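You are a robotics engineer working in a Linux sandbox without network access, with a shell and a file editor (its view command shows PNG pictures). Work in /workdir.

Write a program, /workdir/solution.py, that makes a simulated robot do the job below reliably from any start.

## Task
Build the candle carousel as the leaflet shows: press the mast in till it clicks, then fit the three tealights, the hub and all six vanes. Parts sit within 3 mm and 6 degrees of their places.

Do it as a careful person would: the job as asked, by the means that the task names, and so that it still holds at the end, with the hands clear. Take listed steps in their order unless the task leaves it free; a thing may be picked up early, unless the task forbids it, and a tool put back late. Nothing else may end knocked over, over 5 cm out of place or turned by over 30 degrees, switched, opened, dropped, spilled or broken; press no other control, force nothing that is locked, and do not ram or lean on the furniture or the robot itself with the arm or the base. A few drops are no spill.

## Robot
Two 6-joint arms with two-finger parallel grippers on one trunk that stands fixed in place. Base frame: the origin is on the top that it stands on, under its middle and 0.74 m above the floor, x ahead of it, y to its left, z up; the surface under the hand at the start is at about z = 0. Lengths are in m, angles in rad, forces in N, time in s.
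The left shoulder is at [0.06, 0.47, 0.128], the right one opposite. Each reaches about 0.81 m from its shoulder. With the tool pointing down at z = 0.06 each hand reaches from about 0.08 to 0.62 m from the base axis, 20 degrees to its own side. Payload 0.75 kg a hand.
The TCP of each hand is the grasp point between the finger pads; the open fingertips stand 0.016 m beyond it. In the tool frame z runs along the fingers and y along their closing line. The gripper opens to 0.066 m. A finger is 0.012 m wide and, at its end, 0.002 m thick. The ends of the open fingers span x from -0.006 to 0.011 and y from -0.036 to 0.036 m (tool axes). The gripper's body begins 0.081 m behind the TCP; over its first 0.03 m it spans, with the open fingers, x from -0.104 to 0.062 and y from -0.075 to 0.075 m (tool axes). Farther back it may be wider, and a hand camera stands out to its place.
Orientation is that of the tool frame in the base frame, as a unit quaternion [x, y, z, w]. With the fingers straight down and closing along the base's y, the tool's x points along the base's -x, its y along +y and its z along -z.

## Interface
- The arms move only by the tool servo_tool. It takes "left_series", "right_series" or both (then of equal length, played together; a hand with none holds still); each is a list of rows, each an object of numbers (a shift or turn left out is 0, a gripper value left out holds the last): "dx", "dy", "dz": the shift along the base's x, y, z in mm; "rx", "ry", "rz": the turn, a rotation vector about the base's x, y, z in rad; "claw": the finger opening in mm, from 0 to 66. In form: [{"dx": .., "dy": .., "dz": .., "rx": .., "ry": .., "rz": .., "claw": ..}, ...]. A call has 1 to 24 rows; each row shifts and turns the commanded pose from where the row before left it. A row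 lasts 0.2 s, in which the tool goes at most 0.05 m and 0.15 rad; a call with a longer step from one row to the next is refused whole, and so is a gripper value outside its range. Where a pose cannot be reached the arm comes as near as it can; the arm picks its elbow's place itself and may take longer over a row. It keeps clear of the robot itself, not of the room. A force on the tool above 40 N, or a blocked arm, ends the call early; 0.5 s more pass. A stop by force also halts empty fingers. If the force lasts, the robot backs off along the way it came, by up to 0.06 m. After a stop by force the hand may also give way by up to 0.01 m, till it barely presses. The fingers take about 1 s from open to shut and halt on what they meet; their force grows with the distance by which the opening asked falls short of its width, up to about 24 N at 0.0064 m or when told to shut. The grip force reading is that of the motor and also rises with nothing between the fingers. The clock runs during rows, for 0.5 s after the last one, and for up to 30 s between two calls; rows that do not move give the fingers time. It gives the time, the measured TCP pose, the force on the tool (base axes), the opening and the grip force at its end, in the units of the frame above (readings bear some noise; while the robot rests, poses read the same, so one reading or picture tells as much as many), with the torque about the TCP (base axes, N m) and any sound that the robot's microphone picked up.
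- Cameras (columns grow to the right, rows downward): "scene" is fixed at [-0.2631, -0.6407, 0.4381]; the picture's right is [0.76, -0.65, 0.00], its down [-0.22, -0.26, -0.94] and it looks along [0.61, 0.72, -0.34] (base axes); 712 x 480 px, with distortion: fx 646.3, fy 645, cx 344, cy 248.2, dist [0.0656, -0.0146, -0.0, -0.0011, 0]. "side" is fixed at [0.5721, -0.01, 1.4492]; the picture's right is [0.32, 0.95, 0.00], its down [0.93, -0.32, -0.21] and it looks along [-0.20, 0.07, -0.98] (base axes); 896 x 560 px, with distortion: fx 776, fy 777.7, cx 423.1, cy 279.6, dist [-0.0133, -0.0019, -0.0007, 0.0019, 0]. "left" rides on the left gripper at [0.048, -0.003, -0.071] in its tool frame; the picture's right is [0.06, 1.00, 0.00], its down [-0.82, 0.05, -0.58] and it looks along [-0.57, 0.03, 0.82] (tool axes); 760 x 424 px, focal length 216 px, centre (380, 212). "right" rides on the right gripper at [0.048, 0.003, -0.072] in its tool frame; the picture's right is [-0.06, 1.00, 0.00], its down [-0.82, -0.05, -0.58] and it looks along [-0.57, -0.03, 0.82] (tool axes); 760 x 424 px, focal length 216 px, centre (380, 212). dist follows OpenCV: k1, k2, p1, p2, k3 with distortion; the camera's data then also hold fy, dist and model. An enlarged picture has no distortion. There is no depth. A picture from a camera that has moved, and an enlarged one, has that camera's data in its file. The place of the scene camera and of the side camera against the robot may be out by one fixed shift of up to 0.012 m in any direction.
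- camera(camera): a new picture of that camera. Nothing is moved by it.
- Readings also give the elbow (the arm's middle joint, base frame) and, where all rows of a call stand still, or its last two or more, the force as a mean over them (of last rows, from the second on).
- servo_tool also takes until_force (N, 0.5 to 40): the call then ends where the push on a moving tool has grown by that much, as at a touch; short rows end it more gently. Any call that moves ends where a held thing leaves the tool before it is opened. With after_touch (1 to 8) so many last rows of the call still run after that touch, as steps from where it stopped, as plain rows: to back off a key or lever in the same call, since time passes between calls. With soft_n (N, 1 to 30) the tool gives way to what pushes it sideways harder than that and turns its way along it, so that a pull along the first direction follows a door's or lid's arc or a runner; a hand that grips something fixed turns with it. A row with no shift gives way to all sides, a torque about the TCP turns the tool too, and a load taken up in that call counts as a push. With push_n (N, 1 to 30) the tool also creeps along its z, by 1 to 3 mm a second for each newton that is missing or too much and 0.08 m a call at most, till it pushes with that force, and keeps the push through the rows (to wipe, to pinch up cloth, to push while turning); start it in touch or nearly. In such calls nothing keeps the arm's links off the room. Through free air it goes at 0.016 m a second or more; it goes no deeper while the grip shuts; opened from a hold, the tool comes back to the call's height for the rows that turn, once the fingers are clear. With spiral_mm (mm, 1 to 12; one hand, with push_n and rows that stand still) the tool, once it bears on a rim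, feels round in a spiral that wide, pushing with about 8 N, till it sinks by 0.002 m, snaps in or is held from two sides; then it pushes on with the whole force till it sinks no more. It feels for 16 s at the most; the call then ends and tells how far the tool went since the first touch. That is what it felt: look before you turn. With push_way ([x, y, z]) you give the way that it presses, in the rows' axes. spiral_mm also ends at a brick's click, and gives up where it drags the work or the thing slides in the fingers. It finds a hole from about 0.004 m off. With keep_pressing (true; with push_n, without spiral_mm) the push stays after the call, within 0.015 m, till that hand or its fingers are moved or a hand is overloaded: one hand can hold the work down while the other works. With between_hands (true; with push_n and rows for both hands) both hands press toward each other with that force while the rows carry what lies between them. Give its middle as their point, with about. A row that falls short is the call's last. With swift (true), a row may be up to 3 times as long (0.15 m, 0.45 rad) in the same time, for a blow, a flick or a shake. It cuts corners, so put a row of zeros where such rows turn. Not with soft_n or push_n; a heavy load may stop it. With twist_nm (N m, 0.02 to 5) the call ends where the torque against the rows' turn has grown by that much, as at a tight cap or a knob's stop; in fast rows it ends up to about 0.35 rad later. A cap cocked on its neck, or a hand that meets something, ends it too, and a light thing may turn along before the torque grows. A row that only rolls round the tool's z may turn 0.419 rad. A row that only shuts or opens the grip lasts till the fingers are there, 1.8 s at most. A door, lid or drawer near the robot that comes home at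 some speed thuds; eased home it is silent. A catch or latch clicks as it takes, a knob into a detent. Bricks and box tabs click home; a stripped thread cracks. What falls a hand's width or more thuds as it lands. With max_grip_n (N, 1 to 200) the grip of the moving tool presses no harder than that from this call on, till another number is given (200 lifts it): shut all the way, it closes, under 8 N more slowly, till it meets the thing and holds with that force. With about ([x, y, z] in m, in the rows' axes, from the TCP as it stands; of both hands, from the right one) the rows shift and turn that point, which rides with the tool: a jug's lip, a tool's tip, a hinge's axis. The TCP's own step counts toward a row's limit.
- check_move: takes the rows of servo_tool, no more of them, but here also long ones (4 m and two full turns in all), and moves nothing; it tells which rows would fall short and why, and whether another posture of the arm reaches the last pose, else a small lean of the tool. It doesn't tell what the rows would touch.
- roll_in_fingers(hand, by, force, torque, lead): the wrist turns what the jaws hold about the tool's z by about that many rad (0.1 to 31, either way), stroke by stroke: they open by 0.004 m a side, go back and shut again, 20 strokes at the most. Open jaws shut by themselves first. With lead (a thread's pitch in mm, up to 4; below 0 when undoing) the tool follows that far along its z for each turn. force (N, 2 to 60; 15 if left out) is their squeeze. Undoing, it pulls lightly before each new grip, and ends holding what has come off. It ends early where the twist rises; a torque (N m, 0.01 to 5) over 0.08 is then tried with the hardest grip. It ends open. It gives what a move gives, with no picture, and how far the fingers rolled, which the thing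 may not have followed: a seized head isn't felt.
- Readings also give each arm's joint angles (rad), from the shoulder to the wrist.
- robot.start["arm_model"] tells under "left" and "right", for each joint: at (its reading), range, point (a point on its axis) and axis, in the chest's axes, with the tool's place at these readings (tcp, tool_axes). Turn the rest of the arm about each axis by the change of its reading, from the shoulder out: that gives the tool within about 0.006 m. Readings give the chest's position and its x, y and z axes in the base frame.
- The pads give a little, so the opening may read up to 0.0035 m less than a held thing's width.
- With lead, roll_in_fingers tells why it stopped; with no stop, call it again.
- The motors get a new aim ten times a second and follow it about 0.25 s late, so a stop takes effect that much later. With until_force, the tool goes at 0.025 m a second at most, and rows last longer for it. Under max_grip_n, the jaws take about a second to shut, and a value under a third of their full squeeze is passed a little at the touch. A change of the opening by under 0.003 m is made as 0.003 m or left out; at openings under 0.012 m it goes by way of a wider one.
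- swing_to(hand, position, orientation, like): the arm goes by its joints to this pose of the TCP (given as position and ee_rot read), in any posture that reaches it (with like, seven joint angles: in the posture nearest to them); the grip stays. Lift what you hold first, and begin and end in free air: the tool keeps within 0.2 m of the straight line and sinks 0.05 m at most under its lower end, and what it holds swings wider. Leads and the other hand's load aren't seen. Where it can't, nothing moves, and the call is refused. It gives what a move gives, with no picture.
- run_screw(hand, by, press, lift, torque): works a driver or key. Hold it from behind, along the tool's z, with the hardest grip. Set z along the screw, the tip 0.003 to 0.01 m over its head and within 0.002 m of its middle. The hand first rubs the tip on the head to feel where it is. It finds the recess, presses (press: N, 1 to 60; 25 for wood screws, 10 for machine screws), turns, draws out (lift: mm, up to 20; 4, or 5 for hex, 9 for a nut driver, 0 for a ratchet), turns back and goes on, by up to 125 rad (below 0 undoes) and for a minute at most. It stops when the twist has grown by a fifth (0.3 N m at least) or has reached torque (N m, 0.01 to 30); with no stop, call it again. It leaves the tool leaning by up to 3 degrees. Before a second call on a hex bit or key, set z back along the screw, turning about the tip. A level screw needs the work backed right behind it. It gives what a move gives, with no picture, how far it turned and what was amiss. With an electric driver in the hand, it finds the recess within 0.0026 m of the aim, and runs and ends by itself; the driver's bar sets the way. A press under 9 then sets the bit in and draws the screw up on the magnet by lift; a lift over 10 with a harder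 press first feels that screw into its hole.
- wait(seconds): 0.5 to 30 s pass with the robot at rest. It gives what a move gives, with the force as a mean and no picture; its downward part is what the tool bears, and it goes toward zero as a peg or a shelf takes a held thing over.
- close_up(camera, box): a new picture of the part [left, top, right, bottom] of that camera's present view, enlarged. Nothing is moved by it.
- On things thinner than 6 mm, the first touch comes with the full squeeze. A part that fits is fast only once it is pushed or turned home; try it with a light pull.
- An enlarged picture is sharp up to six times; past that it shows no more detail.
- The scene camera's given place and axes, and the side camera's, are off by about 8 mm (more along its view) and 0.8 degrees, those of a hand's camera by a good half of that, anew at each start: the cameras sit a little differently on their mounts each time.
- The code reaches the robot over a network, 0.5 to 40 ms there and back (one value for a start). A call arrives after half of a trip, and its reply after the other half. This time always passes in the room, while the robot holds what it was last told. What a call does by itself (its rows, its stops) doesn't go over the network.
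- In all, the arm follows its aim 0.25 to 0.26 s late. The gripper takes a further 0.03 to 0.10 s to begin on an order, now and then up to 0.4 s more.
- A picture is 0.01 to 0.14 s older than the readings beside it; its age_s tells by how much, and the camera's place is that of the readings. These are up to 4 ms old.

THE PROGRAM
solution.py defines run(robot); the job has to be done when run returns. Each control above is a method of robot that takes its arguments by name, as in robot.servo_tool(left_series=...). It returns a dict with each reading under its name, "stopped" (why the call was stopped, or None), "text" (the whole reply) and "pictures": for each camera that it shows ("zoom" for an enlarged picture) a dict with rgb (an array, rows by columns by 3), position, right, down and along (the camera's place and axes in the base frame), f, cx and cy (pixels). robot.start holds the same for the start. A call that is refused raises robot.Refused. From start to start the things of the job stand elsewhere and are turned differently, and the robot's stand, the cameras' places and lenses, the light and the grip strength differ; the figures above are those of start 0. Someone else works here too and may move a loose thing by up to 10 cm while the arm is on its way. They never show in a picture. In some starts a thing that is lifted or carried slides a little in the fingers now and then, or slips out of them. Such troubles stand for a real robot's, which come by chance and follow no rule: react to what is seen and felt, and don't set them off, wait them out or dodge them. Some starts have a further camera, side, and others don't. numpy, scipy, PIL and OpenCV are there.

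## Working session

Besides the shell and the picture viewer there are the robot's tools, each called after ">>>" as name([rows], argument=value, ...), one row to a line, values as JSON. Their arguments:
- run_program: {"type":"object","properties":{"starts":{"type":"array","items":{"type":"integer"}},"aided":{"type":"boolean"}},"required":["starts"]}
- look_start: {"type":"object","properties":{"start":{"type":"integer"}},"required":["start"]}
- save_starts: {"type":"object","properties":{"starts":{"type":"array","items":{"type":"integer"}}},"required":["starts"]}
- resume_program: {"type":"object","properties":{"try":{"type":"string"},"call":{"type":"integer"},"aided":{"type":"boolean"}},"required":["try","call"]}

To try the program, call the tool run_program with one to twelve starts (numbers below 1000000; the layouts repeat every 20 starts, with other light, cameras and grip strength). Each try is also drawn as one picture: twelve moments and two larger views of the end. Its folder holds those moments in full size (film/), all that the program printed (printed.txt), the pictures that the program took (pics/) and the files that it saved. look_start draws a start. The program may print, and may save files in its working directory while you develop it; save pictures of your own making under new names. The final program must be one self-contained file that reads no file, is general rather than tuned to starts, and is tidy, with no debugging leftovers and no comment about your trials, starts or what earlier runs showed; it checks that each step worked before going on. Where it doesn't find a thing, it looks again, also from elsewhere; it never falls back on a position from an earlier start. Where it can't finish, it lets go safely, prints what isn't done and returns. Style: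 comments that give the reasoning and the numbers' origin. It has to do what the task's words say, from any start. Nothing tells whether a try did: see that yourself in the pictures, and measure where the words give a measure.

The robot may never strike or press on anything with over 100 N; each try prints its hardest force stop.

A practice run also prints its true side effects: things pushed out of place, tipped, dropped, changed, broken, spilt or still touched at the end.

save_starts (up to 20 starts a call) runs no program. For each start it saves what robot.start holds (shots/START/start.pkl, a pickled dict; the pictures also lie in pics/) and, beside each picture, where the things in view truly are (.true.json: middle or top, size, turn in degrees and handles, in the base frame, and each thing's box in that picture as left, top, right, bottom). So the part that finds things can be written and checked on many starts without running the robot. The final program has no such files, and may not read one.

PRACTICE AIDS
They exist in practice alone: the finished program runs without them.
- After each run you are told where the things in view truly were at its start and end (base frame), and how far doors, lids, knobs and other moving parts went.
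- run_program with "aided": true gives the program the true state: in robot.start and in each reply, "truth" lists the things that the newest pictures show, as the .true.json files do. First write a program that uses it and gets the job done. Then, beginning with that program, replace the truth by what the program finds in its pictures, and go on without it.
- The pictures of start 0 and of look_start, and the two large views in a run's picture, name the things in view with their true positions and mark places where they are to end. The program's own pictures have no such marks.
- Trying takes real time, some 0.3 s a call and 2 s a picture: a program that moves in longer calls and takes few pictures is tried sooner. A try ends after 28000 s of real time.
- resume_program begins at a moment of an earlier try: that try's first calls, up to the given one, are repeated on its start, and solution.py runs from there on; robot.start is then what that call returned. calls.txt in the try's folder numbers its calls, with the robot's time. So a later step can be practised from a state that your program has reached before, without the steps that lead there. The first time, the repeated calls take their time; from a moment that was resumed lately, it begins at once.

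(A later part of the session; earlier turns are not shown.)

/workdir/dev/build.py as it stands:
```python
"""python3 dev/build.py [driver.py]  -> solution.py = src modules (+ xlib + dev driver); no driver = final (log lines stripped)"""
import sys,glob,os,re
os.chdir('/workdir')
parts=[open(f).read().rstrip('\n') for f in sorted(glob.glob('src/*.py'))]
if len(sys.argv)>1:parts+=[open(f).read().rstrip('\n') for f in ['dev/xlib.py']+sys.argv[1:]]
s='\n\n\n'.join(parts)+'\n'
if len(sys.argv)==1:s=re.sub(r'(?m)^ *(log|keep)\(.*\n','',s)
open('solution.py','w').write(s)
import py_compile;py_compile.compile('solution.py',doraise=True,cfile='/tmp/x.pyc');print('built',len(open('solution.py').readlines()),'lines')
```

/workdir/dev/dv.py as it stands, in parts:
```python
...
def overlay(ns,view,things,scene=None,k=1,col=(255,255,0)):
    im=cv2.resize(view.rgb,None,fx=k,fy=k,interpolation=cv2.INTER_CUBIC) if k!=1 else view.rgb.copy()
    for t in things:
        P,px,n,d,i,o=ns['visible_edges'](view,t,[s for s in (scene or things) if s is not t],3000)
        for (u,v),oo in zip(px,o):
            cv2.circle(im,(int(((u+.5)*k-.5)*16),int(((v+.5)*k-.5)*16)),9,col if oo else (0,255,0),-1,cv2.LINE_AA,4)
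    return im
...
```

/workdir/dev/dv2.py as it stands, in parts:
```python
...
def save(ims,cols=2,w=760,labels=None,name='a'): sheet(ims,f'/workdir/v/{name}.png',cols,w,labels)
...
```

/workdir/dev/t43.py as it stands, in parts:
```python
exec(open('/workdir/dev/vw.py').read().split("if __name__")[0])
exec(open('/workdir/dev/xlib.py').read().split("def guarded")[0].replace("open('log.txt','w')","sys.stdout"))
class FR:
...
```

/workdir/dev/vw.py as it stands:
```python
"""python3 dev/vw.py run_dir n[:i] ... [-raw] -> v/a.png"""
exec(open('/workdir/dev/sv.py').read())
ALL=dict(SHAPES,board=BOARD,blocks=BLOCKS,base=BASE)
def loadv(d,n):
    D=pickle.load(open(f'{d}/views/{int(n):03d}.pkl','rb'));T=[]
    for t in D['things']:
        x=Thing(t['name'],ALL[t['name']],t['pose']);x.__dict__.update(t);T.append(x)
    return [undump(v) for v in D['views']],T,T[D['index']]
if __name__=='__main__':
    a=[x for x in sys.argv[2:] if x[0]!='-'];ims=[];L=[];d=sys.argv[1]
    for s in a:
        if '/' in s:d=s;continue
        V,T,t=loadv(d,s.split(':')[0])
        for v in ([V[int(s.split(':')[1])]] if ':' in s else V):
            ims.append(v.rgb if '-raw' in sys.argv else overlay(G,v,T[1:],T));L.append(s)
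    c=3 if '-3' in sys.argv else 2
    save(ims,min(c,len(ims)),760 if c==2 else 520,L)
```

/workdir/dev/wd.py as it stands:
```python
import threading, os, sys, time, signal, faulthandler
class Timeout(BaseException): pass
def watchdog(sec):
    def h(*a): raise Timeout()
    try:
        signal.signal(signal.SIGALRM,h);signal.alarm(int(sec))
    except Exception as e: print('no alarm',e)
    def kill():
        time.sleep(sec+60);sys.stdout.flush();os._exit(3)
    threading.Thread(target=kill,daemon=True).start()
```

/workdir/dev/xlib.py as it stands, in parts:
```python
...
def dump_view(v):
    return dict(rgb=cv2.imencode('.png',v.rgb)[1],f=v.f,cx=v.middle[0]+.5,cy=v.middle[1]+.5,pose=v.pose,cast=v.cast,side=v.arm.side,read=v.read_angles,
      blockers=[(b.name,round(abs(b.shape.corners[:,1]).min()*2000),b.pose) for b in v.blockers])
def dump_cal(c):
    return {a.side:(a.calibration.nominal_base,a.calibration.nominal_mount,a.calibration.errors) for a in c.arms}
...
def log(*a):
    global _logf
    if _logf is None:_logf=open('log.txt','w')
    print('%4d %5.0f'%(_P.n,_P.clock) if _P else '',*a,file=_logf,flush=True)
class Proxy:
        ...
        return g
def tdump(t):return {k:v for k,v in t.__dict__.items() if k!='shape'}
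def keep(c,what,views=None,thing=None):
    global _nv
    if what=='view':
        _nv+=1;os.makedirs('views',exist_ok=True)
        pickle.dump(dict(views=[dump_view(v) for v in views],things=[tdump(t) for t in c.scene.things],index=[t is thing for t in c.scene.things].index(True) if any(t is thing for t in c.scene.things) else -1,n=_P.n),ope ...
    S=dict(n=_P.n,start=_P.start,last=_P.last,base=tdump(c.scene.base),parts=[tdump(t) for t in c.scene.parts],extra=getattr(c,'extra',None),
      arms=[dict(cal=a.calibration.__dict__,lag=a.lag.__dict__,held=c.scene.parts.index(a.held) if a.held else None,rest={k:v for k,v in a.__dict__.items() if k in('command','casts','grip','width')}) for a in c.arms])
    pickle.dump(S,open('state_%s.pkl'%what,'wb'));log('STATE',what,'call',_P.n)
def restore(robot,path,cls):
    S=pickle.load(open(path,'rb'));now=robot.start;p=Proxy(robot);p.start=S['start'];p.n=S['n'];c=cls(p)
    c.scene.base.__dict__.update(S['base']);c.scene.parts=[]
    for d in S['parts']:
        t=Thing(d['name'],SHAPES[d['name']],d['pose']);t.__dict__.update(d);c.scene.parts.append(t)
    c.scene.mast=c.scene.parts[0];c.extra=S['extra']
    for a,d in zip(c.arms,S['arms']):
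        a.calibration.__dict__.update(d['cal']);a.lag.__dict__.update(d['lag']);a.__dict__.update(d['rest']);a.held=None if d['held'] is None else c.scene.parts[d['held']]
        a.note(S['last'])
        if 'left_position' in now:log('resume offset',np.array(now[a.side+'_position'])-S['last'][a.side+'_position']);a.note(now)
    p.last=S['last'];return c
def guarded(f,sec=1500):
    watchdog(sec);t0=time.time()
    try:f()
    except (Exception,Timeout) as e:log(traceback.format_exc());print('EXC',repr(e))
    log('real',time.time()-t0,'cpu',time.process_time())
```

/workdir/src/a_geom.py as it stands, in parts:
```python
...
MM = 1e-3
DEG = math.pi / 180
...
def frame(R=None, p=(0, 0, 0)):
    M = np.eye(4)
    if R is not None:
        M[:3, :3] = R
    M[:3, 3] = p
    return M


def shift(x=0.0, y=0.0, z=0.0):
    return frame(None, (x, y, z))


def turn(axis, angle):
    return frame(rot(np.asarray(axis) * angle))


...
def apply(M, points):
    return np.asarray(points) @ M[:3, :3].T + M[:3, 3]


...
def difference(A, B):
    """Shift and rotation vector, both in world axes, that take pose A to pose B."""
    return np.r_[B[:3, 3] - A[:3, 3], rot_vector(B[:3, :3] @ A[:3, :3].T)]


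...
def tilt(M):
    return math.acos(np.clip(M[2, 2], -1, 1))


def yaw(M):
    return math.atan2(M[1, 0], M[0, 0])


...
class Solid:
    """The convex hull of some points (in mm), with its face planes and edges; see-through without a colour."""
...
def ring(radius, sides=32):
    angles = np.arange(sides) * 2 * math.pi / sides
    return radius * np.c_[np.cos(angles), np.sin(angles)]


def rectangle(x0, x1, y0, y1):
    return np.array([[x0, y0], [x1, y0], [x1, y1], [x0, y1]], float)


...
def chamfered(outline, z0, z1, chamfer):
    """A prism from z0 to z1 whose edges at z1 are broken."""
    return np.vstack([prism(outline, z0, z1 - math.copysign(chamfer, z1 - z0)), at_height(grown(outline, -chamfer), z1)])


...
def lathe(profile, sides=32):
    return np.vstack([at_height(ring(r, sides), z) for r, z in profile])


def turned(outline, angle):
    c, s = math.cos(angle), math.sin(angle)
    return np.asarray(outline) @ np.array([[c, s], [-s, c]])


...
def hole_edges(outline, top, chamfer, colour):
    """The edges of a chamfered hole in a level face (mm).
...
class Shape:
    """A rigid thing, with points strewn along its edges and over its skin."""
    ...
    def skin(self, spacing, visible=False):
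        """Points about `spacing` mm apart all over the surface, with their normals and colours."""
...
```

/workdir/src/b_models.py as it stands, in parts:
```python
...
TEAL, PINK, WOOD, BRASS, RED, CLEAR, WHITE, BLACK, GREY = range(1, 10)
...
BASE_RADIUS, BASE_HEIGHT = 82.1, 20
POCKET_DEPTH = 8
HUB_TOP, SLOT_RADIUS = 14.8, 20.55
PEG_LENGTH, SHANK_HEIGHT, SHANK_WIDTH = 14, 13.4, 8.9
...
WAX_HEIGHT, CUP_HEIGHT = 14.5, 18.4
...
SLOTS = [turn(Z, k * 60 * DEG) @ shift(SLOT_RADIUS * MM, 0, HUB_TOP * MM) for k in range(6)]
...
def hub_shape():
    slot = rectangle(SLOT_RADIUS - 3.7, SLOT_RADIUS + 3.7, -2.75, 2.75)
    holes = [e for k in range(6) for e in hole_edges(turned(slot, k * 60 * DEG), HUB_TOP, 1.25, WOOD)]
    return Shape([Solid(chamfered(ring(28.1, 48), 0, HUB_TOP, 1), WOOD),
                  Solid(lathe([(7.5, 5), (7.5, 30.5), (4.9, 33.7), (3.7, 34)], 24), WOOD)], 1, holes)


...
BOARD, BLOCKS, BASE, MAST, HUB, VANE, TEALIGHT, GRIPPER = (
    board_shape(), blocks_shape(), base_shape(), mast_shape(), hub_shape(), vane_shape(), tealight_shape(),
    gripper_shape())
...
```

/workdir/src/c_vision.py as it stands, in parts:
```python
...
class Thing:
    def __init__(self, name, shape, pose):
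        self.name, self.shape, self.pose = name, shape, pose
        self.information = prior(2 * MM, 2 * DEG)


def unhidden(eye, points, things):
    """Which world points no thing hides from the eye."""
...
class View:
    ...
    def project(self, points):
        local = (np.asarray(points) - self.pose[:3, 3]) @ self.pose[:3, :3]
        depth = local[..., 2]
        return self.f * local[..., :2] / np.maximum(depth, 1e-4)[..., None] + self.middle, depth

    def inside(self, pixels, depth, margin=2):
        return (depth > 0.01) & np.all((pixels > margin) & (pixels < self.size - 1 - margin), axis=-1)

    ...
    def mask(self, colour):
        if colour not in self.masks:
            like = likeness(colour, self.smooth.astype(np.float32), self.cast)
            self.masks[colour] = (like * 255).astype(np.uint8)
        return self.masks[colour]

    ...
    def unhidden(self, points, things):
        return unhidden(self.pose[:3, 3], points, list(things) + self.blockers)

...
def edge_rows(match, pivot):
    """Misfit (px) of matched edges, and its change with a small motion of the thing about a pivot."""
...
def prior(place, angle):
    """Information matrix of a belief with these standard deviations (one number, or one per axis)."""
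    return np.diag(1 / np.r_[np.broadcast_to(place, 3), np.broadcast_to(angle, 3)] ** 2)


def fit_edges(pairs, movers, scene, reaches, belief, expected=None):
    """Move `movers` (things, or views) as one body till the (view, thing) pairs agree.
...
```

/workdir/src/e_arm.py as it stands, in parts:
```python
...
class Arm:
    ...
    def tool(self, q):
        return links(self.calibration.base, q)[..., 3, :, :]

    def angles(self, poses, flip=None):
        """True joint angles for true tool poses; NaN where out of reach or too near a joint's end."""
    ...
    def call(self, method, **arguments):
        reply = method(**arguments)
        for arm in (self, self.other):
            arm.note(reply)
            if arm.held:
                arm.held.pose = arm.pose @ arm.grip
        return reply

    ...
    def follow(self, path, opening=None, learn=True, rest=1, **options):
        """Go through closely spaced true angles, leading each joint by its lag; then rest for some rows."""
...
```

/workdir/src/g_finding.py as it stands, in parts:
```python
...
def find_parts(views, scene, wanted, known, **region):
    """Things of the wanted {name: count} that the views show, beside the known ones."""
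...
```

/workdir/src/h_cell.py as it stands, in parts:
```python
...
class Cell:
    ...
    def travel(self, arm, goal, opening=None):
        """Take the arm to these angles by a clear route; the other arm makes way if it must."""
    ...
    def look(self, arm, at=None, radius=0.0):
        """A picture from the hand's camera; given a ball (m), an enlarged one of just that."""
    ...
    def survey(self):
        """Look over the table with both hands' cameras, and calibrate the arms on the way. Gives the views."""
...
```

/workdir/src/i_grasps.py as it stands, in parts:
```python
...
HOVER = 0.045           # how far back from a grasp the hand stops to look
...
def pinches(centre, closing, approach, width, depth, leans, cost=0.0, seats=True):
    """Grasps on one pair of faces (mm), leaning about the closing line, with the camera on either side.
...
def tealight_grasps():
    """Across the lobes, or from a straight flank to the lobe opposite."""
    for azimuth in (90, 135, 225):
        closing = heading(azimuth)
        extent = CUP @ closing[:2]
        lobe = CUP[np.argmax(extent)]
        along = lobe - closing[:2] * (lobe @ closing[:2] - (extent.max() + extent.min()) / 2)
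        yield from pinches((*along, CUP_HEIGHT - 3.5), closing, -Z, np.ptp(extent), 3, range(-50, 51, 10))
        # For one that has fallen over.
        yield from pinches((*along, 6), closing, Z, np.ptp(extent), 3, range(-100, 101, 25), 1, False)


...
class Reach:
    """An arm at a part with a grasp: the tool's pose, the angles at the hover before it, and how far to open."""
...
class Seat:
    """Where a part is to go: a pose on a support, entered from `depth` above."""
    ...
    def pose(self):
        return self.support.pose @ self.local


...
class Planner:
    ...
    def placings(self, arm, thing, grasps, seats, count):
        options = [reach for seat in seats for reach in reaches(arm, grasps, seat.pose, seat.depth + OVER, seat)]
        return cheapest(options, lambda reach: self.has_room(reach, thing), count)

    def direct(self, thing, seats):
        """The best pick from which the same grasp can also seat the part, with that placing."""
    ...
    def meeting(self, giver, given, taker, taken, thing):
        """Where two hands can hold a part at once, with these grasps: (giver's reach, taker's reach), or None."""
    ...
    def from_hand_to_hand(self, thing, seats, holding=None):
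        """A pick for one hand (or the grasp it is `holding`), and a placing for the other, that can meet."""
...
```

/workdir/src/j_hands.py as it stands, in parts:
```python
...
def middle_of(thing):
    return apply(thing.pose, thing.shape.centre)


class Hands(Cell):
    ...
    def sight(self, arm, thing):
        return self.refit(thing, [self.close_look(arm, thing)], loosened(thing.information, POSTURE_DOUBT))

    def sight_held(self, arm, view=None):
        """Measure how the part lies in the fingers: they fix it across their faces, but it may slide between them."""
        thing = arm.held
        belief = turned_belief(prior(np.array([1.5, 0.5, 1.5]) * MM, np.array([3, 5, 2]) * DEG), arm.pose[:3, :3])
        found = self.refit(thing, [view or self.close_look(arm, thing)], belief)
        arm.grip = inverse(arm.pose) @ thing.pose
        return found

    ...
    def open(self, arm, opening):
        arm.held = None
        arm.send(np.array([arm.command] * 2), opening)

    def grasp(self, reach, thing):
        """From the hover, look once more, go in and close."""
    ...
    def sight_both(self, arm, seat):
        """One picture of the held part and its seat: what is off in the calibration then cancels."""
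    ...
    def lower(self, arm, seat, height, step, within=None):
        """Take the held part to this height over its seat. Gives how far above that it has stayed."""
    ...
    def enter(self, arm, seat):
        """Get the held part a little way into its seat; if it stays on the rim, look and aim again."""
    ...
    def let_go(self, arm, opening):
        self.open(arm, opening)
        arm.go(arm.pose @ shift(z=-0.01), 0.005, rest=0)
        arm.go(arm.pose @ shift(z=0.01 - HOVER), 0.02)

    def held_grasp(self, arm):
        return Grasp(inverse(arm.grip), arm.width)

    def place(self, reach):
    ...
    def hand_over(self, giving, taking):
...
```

```bash
cd /workdir; cat runs/019_start25/log.txt | grep -v "   view"; ls runs/019_start25/views | tail -4
```

```text
  63     0 resume offset [0. 0. 0.]
  63     0 resume offset [ 0.  0. -0.]
  63     0 PLAN tealight left 0.038608030252785495 -0.987012008378702 -0.9852804446856903
  65   100 refit tealight share 0.90 231 [ 0.16  0.89 -0.06  0.52 -0.16 -0.79]
  70   106 at grasp [ 0.26  0.89 -1.32]
  71   107 shut on 36.9 of 38.6080302527855 33.6
  74   109 refit tealight share 0.73 238 [ 0.44 -0.42 -0.96 -0.04 -1.74  0.51]
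  76   114 refit tealight share 0.80 236 [-0.9   0.53 -0.8   0.64  1.91 -0.02]
  76   114 refit base share 0.91 121 [ 0.35 -0.21  0.4   0.39  0.21  0.09]
  79   117 lowered to 11.0 [-0.31 -0.58  0.25] [-0.16  0.54  0.23] [-0.9, 5.4, -1.7]
  80   119 lowered to 1.0 [-0.39  0.34  0.38] [-0.28  0.45 -0.12] [0.7, -1.1, 2.3]
  81   120 lowered to -1.0 [-0.57  0.15  1.68] [-0.27  0.45 -0.11] [-0.3, 1.9, 5.8]
  85   124 refit tealight share 0.88 266 [-1.92  0.3  -1.1  -0.41  5.7   0.86]
  85   124 placed tealight [-1.92  0.3  -1.1  -0.41  5.7   0.86]
  85   124 PLAN tealight left 0.038608030252785495 -0.9866940698838931 -0.9854300289256156
  88   134 refit tealight share 0.71 246 [ 0.37  0.45 -3.96  0.04 -0.75 -0.4 ]
  94   141 at grasp [0.   0.95 0.53]
  95   142 shut on 36.7 of 38.6080302527855 32.5
  98   145 refit tealight share 0.69 243 [ 0.06 -0.3   2.37  0.48 -2.27 -1.81]
 100   148 refit tealight share 0.72 247 [ 0.17  0.08  0.26 -0.54 -0.29 -0.54]
 100   148 refit base share 0.87 123 [-0.51  0.13  0.08  0.06  0.08  0.01]
 104   152 lowered to 11.0 [-0.25  0.42  0.66] [-0.05  0.19  0.33] [1.1, -1.7, 2.2]
 105   153 lowered to 1.0 [ 0.69 -0.43  1.58] [-0.11  0.1   0.52] [0.8, -0.5, 2.4]
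 106   154 lowered to -1.0 [ 0.98 -0.99  2.29] [-0.26 -0.11  0.32] [0.6, 0.4, 7.9]
 110   158 refit tealight share 0.82 244 [ 2.03 -0.93  1.32  1.13 -2.88 -0.78]
 110   158 placed tealight [ 2.03 -0.93  1.32  1.13 -2.88 -0.78]
 110   158 PLAN tealight left 0.038608030252785495 -0.9912373432126329 -0.9396926207859083
 113   170 refit tealight share 0.80 244 [-0.99  1.06 -2.34 -1.69 -1.32  0.41]
 115   173 at grasp [ 0.14  0.97 -0.28]
 116   174 shut on 36.9 of 38.6080302527855 32.8
 119   176 refit tealight share 0.80 249 [ 0.43 -0.33  1.9  -1.44 -0.91  0.89]
 121   178 refit tealight share 0.76 248 [-0.35 -0.24 -0.37 -0.08 -0.   -0.12]
 126   182 lowered to 3.0 [-0.35  0.53 -2.16] [0.1  0.15 0.  ] [2.8, -4.8, -3.7]
 127   183 lowered to 0.0 [0.47 1.18 0.74] [ 0.2   0.05 -0.13] [1.1, -2.7, -3.8]
 128   184 lowered to -1.0 [-0.05  0.68  2.14] [-0.02  0.13  0.02] [2.0, -4.6, -2.9]
 132   188 refit tealight share 0.92 204 [-0.19  1.05 -1.72 -0.55  0.66  0.99]
 132   188 placed tealight [-0.19  1.05 -1.72 -0.55  0.66  0.99]
 132   188 PLAN tealight right 0.038608030252785495 -0.9857637219870204 -0.9843543006510389
 137   203 refit tealight share 0.88 232 [ 0.5   0.2   0.3   0.32 -0.03  0.08]
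 139   206 at grasp [ 0.27 -0.54  1.34]
 140   207 shut on 37.1 of 38.6080302527855 32.8
 143   209 refit tealight share 0.80 244 [ 0.21  0.82  1.1   1.72  0.08 -0.43]
 145   215 refit tealight share 0.77 229 [ 1.51 -1.27 -2.53 -2.49 -3.1  -0.06]
 145   215 refit base share 0.91 117 [-0.52  0.3  -0.07 -0.79 -0.5   0.38]
 148   218 lowered to 11.0 [ 0.63 -0.22 -0.1 ] [-0.04 -0.25  0.24] [-5.1, -5.8, -0.4]
 149   220 lowered to 1.0 [-0.84 -1.74 -1.05] [-0.24 -0.    0.19] [-0.7, -0.3, 1.9]
 150   221 lowered to -1.0 [1.25 0.1  0.4 ] [ 0.14 -0.16 -0.33] [-6.7, -7.8, 1.8]
 154   224 refit tealight share 0.82 255 [ 1.45  0.1  -0.63 -1.21 -1.47 -0.52]
 154   224 placed tealight [ 1.45  0.1  -0.63 -1.21 -1.47 -0.52]
 154   224 STATE tea call 154
 156   230 refit hub share 1.00 332 [ 0.09 -0.08 -0.35 -0.27  0.12 -0.24]
 159   233 at grasp [ 0.34 -1.12  0.21]
 160   234 shut on 13.899999999999999 of 15.0 33.3
 163   237 refit hub share 0.94 225 [ 0.17 -0.13  0.21 -0.21 -0.06  0.31]
 163   237 STATE hub_held call 163
 171   254 STATE hub_shown call 171
 171   254 real 297.6202690601349 cpu 9.5928183
021.pkl
022.pkl
023.pkl
024.pkl
```

```bash
cd /workdir; python3 dev/vw.py runs/019_start25 22 23 24 5 -raw
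```

```text
(no output)
```

View /workdir/v/a.png

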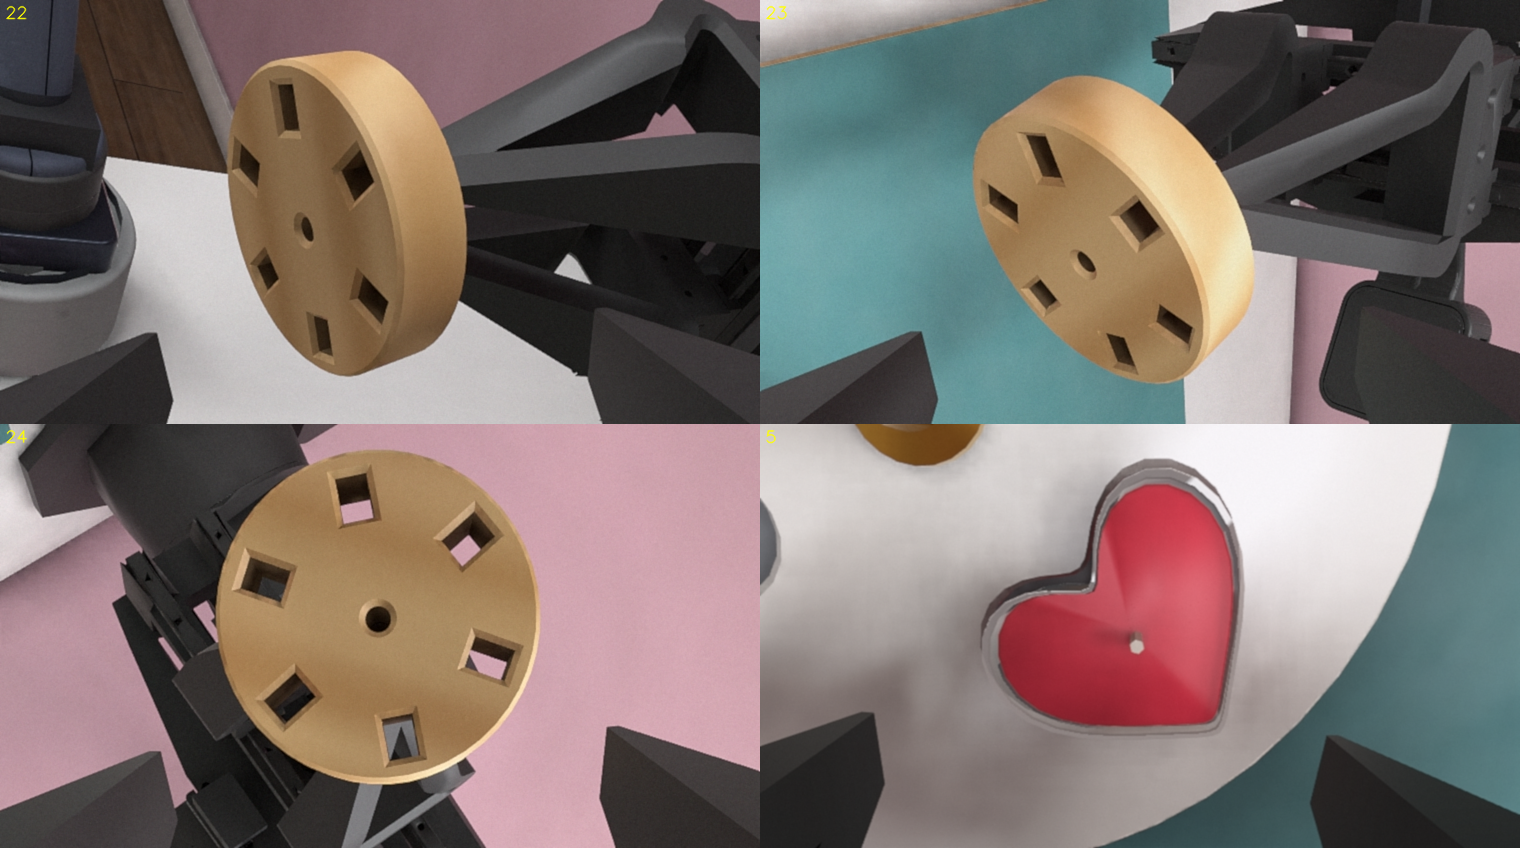

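```bash
cd /workdir; cat > dev/t44.py <<'E'
exec(open('/workdir/dev/vw.py').read().split("if __name__")[0])
def mk(T,R=28.1,SR=20.55,a=3.7,b=2.75,ch=1):
    slot = rectangle(SR - a, SR + a, -b, b)
    holes = [e for k in range(6) for e in hole_edges(turned(slot, k * 60 * DEG), T, 1.25, WOOD)]
    F=np.array([1,-1,-1.])
    under=[(e[0]*F,e[1]*F,e[2]*F,e[3]*F,e[4],e[5],-0.4*MM) for o in [turned(slot,k*60*DEG) for k in range(6)]+[ring(2.2,12)] for e in hole_edges(o,0,1.25,WOOD)]
    return Shape([Solid(lathe([(R-ch,0),(R,ch),(R,T-ch),(R-ch,T)],48), WOOD),
                  Solid(lathe([(7.5, 5), (7.5, 30.5), (4.9, 33.7), (3.7, 34)], 24), WOOD)], 1, holes+under)
d='runs/019_start25'
def score(S,ns,show=False):
    out=[];ims=[]
    for n in ns:
        V,T,t=loadv(d,n);t.shape=S
        for v in V:v.blockers=[b for b in v.blockers]
        f=fit_edges([(v,t) for v in V],[t],[t],(4,3,2,1.5,1,.7,.7),prior(.005,.1))
        m=f.matches[0];r=edge_rows(m,t.pose[:3,3])[0]*m['depth']/m['view'].f/MM;w=m['weight']
        out.append(np.sqrt((w*np.minimum(r*r,.25)).sum()/w.sum()));ims.append(overlay(G,V[0],[t],[t]))
    if show:save(ims,2,760)
    return np.array(out)
for T in(14,14.8,15.4,16,16.6):print(T,score(mk(T),(20,21,22,23)))
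for SR in(20,20.3,20.55,20.8,21):print('SR',SR,score(mk(16,SR=SR),(20,21,22,23,24)))
score(mk(16),(20,21,22,23),True)
E
timeout 200 python3 dev/t44.py
```

```text
14 [0.047 0.059 0.127 0.117]
14.8 [0.045 0.043 0.171 0.169]
15.4 [0.045 0.053 0.073 0.051]
16 [0.046 0.068 0.104 0.095]
16.6 [0.053 0.084 0.176 0.183]
SR 20 [0.191 0.18  0.205 0.203 0.197]
SR 20.3 [0.117 0.102 0.147 0.145 0.159]
SR 20.55 [0.046 0.068 0.104 0.095 0.143]
SR 20.8 [0.095 0.109 0.093 0.094 0.17 ]
SR 21 [0.168 0.165 0.116 0.12  0.185]
```

View /workdir/v/a.png

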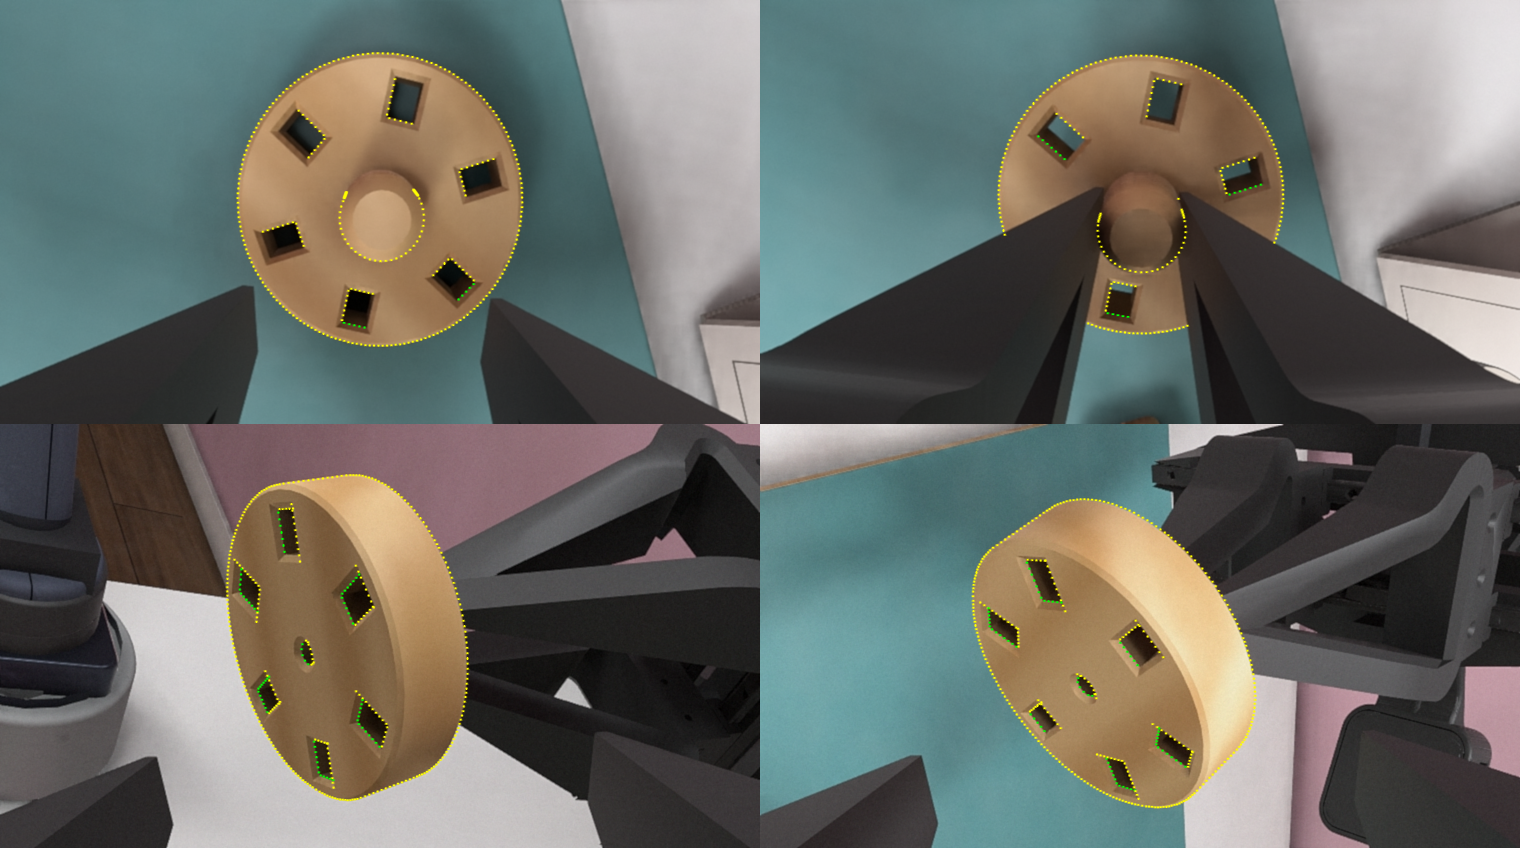

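```bash
cd /workdir
python3 - <<'E'
s=open('src/b_models.py').read()
s=s.replace("POCKET_DEPTH = 8","POCKET_DEPTH = 6").replace("HUB_TOP, SLOT_RADIUS = 14.8, 20.55","HUB_TOP, SLOT_RADIUS = 15.6, 20.55")
s=s.replace("Solid(chamfered(ring(28.1, 48), 0, HUB_TOP, 1), WOOD),","Solid(lathe([(27.1, 0), (28.1, 1), (28.1, HUB_TOP - 1), (27.1, HUB_TOP)], 48), WOOD),")
open('src/b_models.py','w').write(s)
s=open('src/c_vision.py').read()
s=s.replace("""        self.information = prior(2 * MM, 2 * DEG)
""","""        self.information = prior(2 * MM, 2 * DEG)
        self.seat = None    # once it is in its place
""")
open('src/c_vision.py','w').write(s)
s=open('src/i_grasps.py').read()
s=s.replace("pinches((*along, CUP_HEIGHT - 3.5), closing","pinches((*along, CUP_HEIGHT - 4), closing")
open('src/i_grasps.py','w').write(s)
E
cat > dev/x_6.py <<'E'
def rotor_yaw(c,view,hub,riders):
    sc=c.scene;points,_,col=VANE.skin(6,True);points=points[col==PINK]
    A=np.arange(0,360,2)*DEG
    P=np.array([apply(hub.pose@turn(Z,a)@SLOTS[0],points) for a in A])
    px,d=view.project(P);seen=view.inside(px,d)
    seen[seen]=view.unhidden(P[seen],[a.held for a in c.arms if a.held])
    px=np.clip(px,0,view.size-1).astype(int)
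    pink=((view.mask(PINK)[px[...,1],px[...,0]]/255-.4)*seen).mean(1)
    s=sum(np.roll(pink,-int(round(yaw(r.seat.local)/DEG/2))) for r in riders)
    return (A[np.argmax(s)]+math.pi)%(2*math.pi)-math.pi,s.max()/len(riders)
def run(robot):
    def go():
        c=Hands(Proxy(robot));V=c.survey();sc=c.scene;P=c.planner
        pickle.dump(dict(views=[dump_view(v) for v in V],cal=dump_cal(c)),open('survey.pkl','wb'))
        sc.parts+=find_parts(V,sc,dict(vane=6,tealight=3,hub=1),[sc.mast]);del V
        def pick(p,t):
            log('PLAN',t.name,p.pick.arm.side,p.pick.grasp.width,p.pick.tool[2,2],p.placing.arm.side,p.placing.tool[2,2])
            c.pick(p.pick,t);return p.pick.arm
        seats=[Seat(sc.base,shift(z=.006)@turn(Z,k*30*DEG),.014) for k in range(12)]
        a=pick(P.direct(sc.mast,seats),sc.mast);c.place(P.placings(a,sc.mast,[c.held_grasp(a)],seats,1)[0])
        sc.mast.pose=shift(-.01,0,.015);sc.mast.information=prior(.3*MM,.1*DEG)
        hub=[t for t in sc.parts if t.name=='hub'][0]
        face=yaw(frame(None))+math.atan2(c.left.calibration.base[1,3],c.left.calibration.base[0,3]+.01)
        seats=[Seat(sc.mast,shift(z=.132)@turn(Z,face+(30+k*60)*DEG),.018) for k in range(6)]
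        a=pick(P.direct(hub,seats),hub);keep(c,'hub_held')
        r=P.placings(a,hub,[c.held_grasp(a)],seats,1)[0]
        c.travel(a,r.hover);a.go(shift(z=.03)@a.pose);c.sight_both(a,r.seat)
        c.lower(a,r.seat,.03,.012);c.enter(a,r.seat)
        for h in(.004,0,-.003,-.006):
            if c.lower(a,r.seat,h,.003)>.003:break
        c.sight_held(a);log('hub z',hub.pose[:3,3]/MM)
        c.let_go(a,r.opening)
        riders=[]
        def rotor(a,n=1):
            for i in range(n):
                if i:a.call(c.robot.wait,seconds=1.5)
                if riders:
                    w=c.look(a);d,s=rotor_yaw(c,w,hub,riders);log('rotor',d/DEG,s);keep(c,'view',[w],hub)
                    if abs(d)>5*DEG:hub.pose=hub.pose@turn(Z,d)
                    for v in riders:v.pose=v.seat.pose
                hub.information=prior(1*MM,[1*DEG,1*DEG,10*DEG]);c.sight(a,hub);log('HUB',hub.pose[:3,3]/MM,yaw(hub.pose)/DEG,tilt(hub.pose)/DEG)
                for v in riders:v.pose=v.seat.pose
        rotor(a,3);keep(c,'hub')
        vanes=sorted([t for t in sc.parts if t.name=='vane'],key=lambda t:np.linalg.norm(middle_of(t)[:2]))
        seats=[Seat(hub,s,.014) for s in SLOTS]
        for t in vanes:
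            try:
                p=P.direct(t,seats) or P.from_hand_to_hand(t,seats)
                if not p:log('no plan');continue
                a=pick(p,t)
                if p.meeting:
                    p=P.from_hand_to_hand(t,seats,Reach(a,c.held_grasp(a),None,None,0))
                    log('MEET',p.meeting[0].tool[:3,3],p.meeting[0].tool[:3,2],p.meeting[1].tool[:3,2]);c.hand_over(*p.meeting);a=a.other
                r=P.placings(a,t,[c.held_grasp(a)],seats,1)[0]
                c.travel(a,r.hover);rotor(a)
                c.enter(a,r.seat);c.lower(a,r.seat,-.001,.003);c.sight_held(a);c.open(a,.016)
                t.seat=r.seat;seats.remove(r.seat);riders.append(t)
                f=math.atan2(a.calibration.base[1,3],a.calibration.base[0,3]+.01)
                rel=lambda s:(yaw(s.pose)-f+math.pi)%(2*math.pi)-math.pi
                if seats and min(abs(rel(s)) for s in seats)>40*DEG:
                    x=min((rel(s) for s in seats),key=abs);want=-(x-np.sign(x)*28*DEG)
                    n=int(abs(want)/.1)+1;M=[shift(-.01)@turn(Z,want*k/n)@shift(.01) for k in range(1,n+1)]
                    q=a.angles(np.array([m@a.pose for m in M]));ok=np.cumprod(~np.isnan(a.angles(np.array([m@a.pose@shift(z=-HOVER) for m in M]))+q).any(1))>0
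                    log('crank',want/DEG,ok.sum(),n)
                    if ok.any():
                        a.follow(q[ok],rest=2);hub.pose=M[ok.sum()-1]@hub.pose
                for v in riders:v.pose=v.seat.pose
                c.let_go(a,r.opening);rotor(a,2);c.sight(a,t);log('placed',difference(t.seat.pose,t.pose)/[MM,MM,MM,DEG,DEG,DEG])
                keep(c,'v%d'%len(riders))
            except (Trouble,IndexError,AttributeError) as e:
                log(traceback.format_exc());print(repr(e))
                if any(a.held for a in c.arms):return
            if len(riders)>=4:return
    guarded(go,1500)
E
python3 - <<'E'
s=open('/workdir/dev/xlib.py').read()
s=s.replace("def tdump(t):return {k:v for k,v in t.__dict__.items() if k!='shape'}","def tdump(t):return {k:(v if k!='seat' or v is None else (v.support.name,v.local,v.depth)) for k,v in t.__dict__.items() if k!='shape'}")
s=s.replace("    c.scene.mast=c.scene.parts[0];","    for t in c.scene.parts:\n        if t.seat:t.seat=Seat([x for x in c.scene.things if x.name==t.seat[0]][0],*t.seat[1:])\n    c.scene.mast=c.scene.parts[0];")
open('/workdir/dev/xlib.py','w').write(s)
E
python3 dev/build.py dev/x_6.py
```

```text
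built 2212 lines
```

>>> run_program(starts=[25,30,34,36])

```text
start 25: the program ran to its end; ended at 112 s after 73 calls; force stops 0; side effects: carousel hub is still touched; picture: runs/020_start25/film.png
truly, at the start (base frame, m): red heart tealight middle [0.197, 0.272, 0.021], turned 55.0 degrees; red heart tealight middle [0.143, 0.183, 0.015], turned -53.0 degrees; red heart tealight middle [0.255, 0.344, 0.021], turned 113.0 degrees; fan hub middle [0.435, 0.229, 0.026], turned 116.0 degrees; petal vane middle [0.125, -0.002, 0.013], turned 146.0 degrees; petal vane middle [0.309, -0.192, 0.021], turned 143.0 degrees; petal vane middle [0.43, -0.174, 0.019], turned -134.0 degrees; petal vane middle [0.104, -0.239, 0.011], turned 64.0 degrees; petal vane middle [0.294, -0.416, 0.014], turned -160.0 degrees; petal vane middle [0.403, -0.328, 0.016], turned 17.0 degrees; brass mast middle [0.393, 0.13, 0.088], turned -90.0 degrees; carousel base middle [0.313, -0.02, 0.019], turned -90.0 degrees; teal work board middle [0.323, -0.02, 0.014], turned -90.0 degrees; candle carousel leaflet middle [0.595, -0.033, 0.133], turned -89.0 degrees
truly, at the end (base frame, m): red heart tealight middle [0.197, 0.272, 0.021], turned 55.0 degrees; red heart tealight middle [0.142, 0.183, 0.015], turned -53.0 degrees; red heart tealight middle [0.255, 0.344, 0.021], turned 113.0 degrees; fan hub middle [0.312, -0.017, 0.225], turned -93.0 degrees; petal vane middle [0.125, -0.002, 0.013], turned 146.0 degrees; petal vane middle [0.309, -0.192, 0.021], turned 143.0 degrees; petal vane middle [0.43, -0.174, 0.019], turned -134.0 degrees; petal vane middle [0.104, -0.239, 0.011], turned 64.0 degrees; petal vane middle [0.294, -0.416, 0.014],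 turned -160.0 degrees; petal vane middle [0.403, -0.328, 0.016], turned 17.0 degrees; brass mast middle [0.313, -0.02, 0.09], turned 178.0 degrees; carousel base middle [0.313, -0.02, 0.019], turned -90.0 degrees; teal work board middle [0.323, -0.02, 0.014], turned -90.0 degrees; candle carousel leaflet middle [0.595, -0.033, 0.133], turned -89.0 degrees
EXC Trouble('the mast is not where it was')

start 30: the program ran to its end; ended at 102 s after 61 calls; force stops 0; side effects: none; picture: runs/020_start30/film.png
truly, at the start (base frame, m): red heart tealight middle [0.26, 0.397, 0.021], turned -166.0 degrees; red heart tealight middle [0.162, -0.015, 0.012], turned -156.0 degrees; red heart tealight middle [0.203, 0.336, 0.018], turned 30.0 degrees; fan hub middle [0.459, 0.356, 0.026], turned 133.0 degrees; petal vane middle [0.284, -0.084, 0.019], turned -18.0 degrees; petal vane middle [0.447, -0.181, 0.015], turned -52.0 degrees; petal vane middle [0.491, 0.224, 0.019], turned 75.0 degrees; petal vane middle [0.292, -0.347, 0.019], turned -109.0 degrees; petal vane middle [0.342, -0.225, 0.023], turned -82.0 degrees; petal vane middle [0.452, -0.296, 0.019], turned 62.0 degrees; brass mast middle [0.443, 0.18, 0.088], turned -90.0 degrees; carousel base middle [0.363, 0.03, 0.019], turned -90.0 degrees; teal work board middle [0.373, 0.03, 0.014], turned -90.0 degrees; candle carousel leaflet middle [0.64, 0.03, 0.133], turned -90.0 degrees
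truly, at the end (base frame, m): red heart tealight middle [0.26, 0.397, 0.021], turned -166.0 degrees; red heart tealight middle [0.162, -0.015, 0.012], turned -156.0 degrees; red heart tealight middle [0.203, 0.336, 0.018], turned 29.0 degrees; fan hub middle [0.437, 0.31, 0.026], turned 127.0 degrees; petal vane middle [0.284, -0.084, 0.019], turned -18.0 degrees; petal vane middle [0.447, -0.182, 0.015], turned -52.0 degrees; petal vane middle [0.491, 0.224, 0.019], turned 75.0 degrees; petal vane middle [0.292, -0.347, 0.019], turned -109.0 degrees; petal vane middle [0.342, -0.225, 0.023], turned -82.0 degrees; petal vane middle [0.452, -0.296, 0.019], turned 62.0 degrees; brass mast middle [0.363, 0.03, 0.09], turned 179.0 degrees; carousel base middle [0.363, 0.03, 0.019], turned -90.0 degrees; teal work board middle [0.373, 0.03, 0.014], turned -90.0 degrees; candle carousel leaflet middle [0.64, 0.03, 0.133], turned -90.0 degrees
EXC Trouble('the hub is not where it was')

start 34: the program ran to its end; ended at 115 s after 70 calls; force stops 0; side effects: carousel hub is still touched; picture: runs/020_start34/film.png
truly, at the start (base frame, m): red heart tealight middle [0.233, 0.32, 0.021], turned 32.0 degrees; red heart tealight middle [0.164, -0.07, 0.021], turned -171.0 degrees; red heart tealight middle [0.159, 0.17, 0.02], turned 34.0 degrees; fan hub middle [0.425, 0.175, 0.026], turned -167.0 degrees; petal vane middle [0.159, -0.306, 0.01], turned 69.0 degrees; petal vane middle [0.308, -0.246, 0.029], turned -90.0 degrees; petal vane middle [0.387, -0.191, 0.021], turned -4.0 degrees; petal vane middle [0.26, -0.437, 0.015], turned 99.0 degrees; petal vane middle [0.468, -0.311, 0.019], turned 168.0 degrees; petal vane middle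 [0.38, -0.415, 0.019], turned -134.0 degrees; brass mast middle [0.393, 0.08, 0.088], turned -90.0 degrees; carousel base middle [0.313, -0.07, 0.019], turned -90.0 degrees; teal work board middle [0.323, -0.07, 0.014], turned -90.0 degrees; candle carousel leaflet middle [0.603, -0.059, 0.133], turned -90.0 degrees
truly, at the end (base frame, m): red heart tealight middle [0.233, 0.32, 0.021], turned 32.0 degrees; red heart tealight middle [0.164, -0.07, 0.021], turned -171.0 degrees; red heart tealight middle [0.159, 0.17, 0.02], turned 34.0 degrees; fan hub middle [0.312, -0.071, 0.228], turned 84.0 degrees; petal vane middle [0.159, -0.306, 0.01], turned 69.0 degrees; petal vane middle [0.308, -0.246, 0.029], turned -90.0 degrees; petal vane middle [0.387, -0.191, 0.021], turned -4.0 degrees; petal vane middle [0.26, -0.437, 0.015], turned 99.0 degrees; petal vane middle [0.468, -0.311, 0.019], turned 168.0 degrees; petal vane middle [0.38, -0.415, 0.019], turned -134.0 degrees; brass mast middle [0.313, -0.07, 0.09], turned -149.0 degrees; carousel base middle [0.313, -0.07, 0.019], turned -90.0 degrees; teal work board middle [0.323, -0.07, 0.014], turned -90.0 degrees; candle carousel leaflet middle [0.603, -0.059, 0.133], turned -90.0 degrees
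EXC Trouble('the mast is not where it was')

start 36: the program ran to its end; ended at 140 s after 79 calls; force stops 0; side effects: carousel hub is still touched; picture: runs/020_start36/film.png
truly, at the start (base frame, m): red heart tealight middle [0.22, 0.023, 0.021], turned -108.0 degrees; red heart tealight middle [0.253, 0.453, 0.021], turned -26.0 degrees; red heart tealight middle [0.307, 0.231, 0.021], turned -178.0 degrees; fan hub middle [0.488, 0.31, 0.026], turned 12.0 degrees; petal vane middle [0.283, -0.102, 0.017], turned 3.0 degrees; petal vane middle [0.397, -0.069, 0.018], turned 107.0 degrees; petal vane middle [0.465, -0.07, 0.019], turned 87.0 degrees; petal vane middle [0.271, -0.198, 0.029], turned 144.0 degrees; petal vane middle [0.339, -0.323, 0.014], turned -104.0 degrees; petal vane middle [0.475, -0.194, 0.019], turned 120.0 degrees; brass mast middle [0.443, 0.23, 0.088], turned -90.0 degrees; carousel base middle [0.363, 0.08, 0.019], turned -90.0 degrees; teal work board middle [0.373, 0.08, 0.014], turned -90.0 degrees; candle carousel leaflet middle [0.644, -0.017, 0.133], turned -91.0 degrees
truly, at the end (base frame, m): red heart tealight middle [0.22, 0.023, 0.021], turned -108.0 degrees; red heart tealight middle [0.253, 0.453, 0.021], turned -26.0 degrees; red heart tealight middle [0.307, 0.231, 0.021], turned -178.0 degrees; fan hub middle [0.365, 0.078, 0.224], turned 39.0 degrees; petal vane middle [0.283, -0.102, 0.017], turned 3.0 degrees; petal vane middle [0.397, -0.069, 0.018], turned 107.0 degrees; petal vane middle [0.465, -0.07, 0.019], turned 87.0 degrees; petal vane middle [0.271, -0.198, 0.029], turned 144.0 degrees; petal vane middle [0.339, -0.323, 0.014], turned -104.0 degrees; petal vane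 middle [0.475, -0.194, 0.019], turned 120.0 degrees; brass mast middle [0.363, 0.08, 0.09], turned -57.0 degrees; carousel base middle [0.363, 0.08, 0.019], turned -90.0 degrees; teal work board middle [0.373, 0.08, 0.014], turned -90.0 degrees; candle carousel leaflet middle [0.644, -0.017, 0.133], turned -91.0 degrees
EXC Trouble('the mast is not where it was')
```

```bash
cd /workdir; for s in 25 34 36; do grep -A9 "STATE hub_held" runs/020_start$s/log.txt | head -6; done; grep -v "view" runs/020_start36/log.txt | sed -n '30,60p'; python3 dev/vw.py runs/020_start25 9 runs/020_start34 9 runs/020_start36 9 runs/020_start30 6
```

```text
  70   106 STATE hub_held call 70
  73   112 refit hub share 0.80 224 [-0.03  0.13 -0.29  0.16  0.01 -0.14]
  73   112    view 8
  73   112 refit mast share 0.00 0 [0. 0. 0. 0. 0. 0.]
  73   112    view 9
  73   112 Traceback (most recent call last):
  66   104 STATE hub_held call 66
  70   115 refit hub share 0.89 198 [-0.02 -0.06 -0.18 -0.36  0.04  0.02]
  70   115    view 8
  70   115 refit mast share 0.00 0 [0. 0. 0. 0. 0. 0.]
  70   115    view 9
  70   115 Traceback (most recent call last):
  75   128 STATE hub_held call 75
  79   140 refit hub share 0.82 256 [-0.15 -0.01 -0.27 -0.03  0.03  0.02]
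  79   140    view 8
  79   140 refit mast share 1.00 15 [ 0.1   0.35 -0.01 -0.02  0.01 -0.  ]
  79   140    view 9
  79   140 Traceback (most recent call last):
  36    55 PLAN mast left 0.0125 -1.0 left -1.0
  39    74 refit mast share 0.95 221 [ 0.76 -0.28  1.84  0.48  0.19 -0.36]
  45    81 at grasp [-0.24 -0.07 -1.08]
  46    82 shut on 11.7 of 12.5 32.8
  49    84 refit mast share 0.87 214 [ 0.28 -0.29  0.46 -0.16 -0.06 -0.38]
  52    95 refit mast share 0.75 193 [-0.36 -0.08 -0.66  0.01  0.43 -0.49]
  52    95 refit base share 0.91 181 [ 0.06  0.16 -0.66  0.03 -0.01  0.02]
  57   100 lowered to 17.0 [-1.54  0.36 -2.2 ] [0.16 0.3  0.16] [4.9, -5.8, -1.2]
  58   101 lowered to 7.0 [-1.42  0.44 -0.56] [-0.1   0.12  0.1 ] [7.7, -7.8, 0.3]
  59   102 lowered to -1.0 [-0.49 -0.71  4.02] [-0.39 -0.17  0.01] [3.2, -4.1, 8.2]
  60   104 TEXT heard: snap
  65   108 refit mast share 0.81 222 [-0.34 -0.06  0.69  0.17  0.51 -0.36]
  65   108 placed mast [-0.34 -0.06  0.69  0.17  0.51 -0.36]
  65   108 PLAN hub left 0.015 -0.9998611770753647 left -1.0
  68   121 refit hub share 1.00 352 [ 1.12 -0.45 -0.61 -0.22 -1.05  0.07]
  71   124 at grasp [-0.37  0.12  0.2 ]
  72   126 shut on 13.799999999999999 of 15.0 32.5
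  75   128 refit hub share 0.88 258 [ 0.01  0.08  0.1   0.19 -0.17  0.2 ]
  75   128 STATE hub_held call 75
  79   140 refit hub share 0.82 256 [-0.15 -0.01 -0.27 -0.03  0.03  0.02]
  79   140 refit mast share 1.00 15 [ 0.1   0.35 -0.01 -0.02  0.01 -0.  ]
  79   140 Traceback (most recent call last):
  File "solution.py", line 2134, in guarded
    try:f()
        ~^^
  File "solution.py", line 2165, in go
    c.travel(a,r.hover);a.go(shift(z=.03)@a.pose);c.sight_both(a,r.seat)
                                                  ~~~~~~~~~~~~^^^^^^^^^^
  File "solution.py", line 2022, in sight_both
    raise Trouble("the %s is not where it was" % seat.support.name)
<run_path>.Trouble: the mast is not where it was
```

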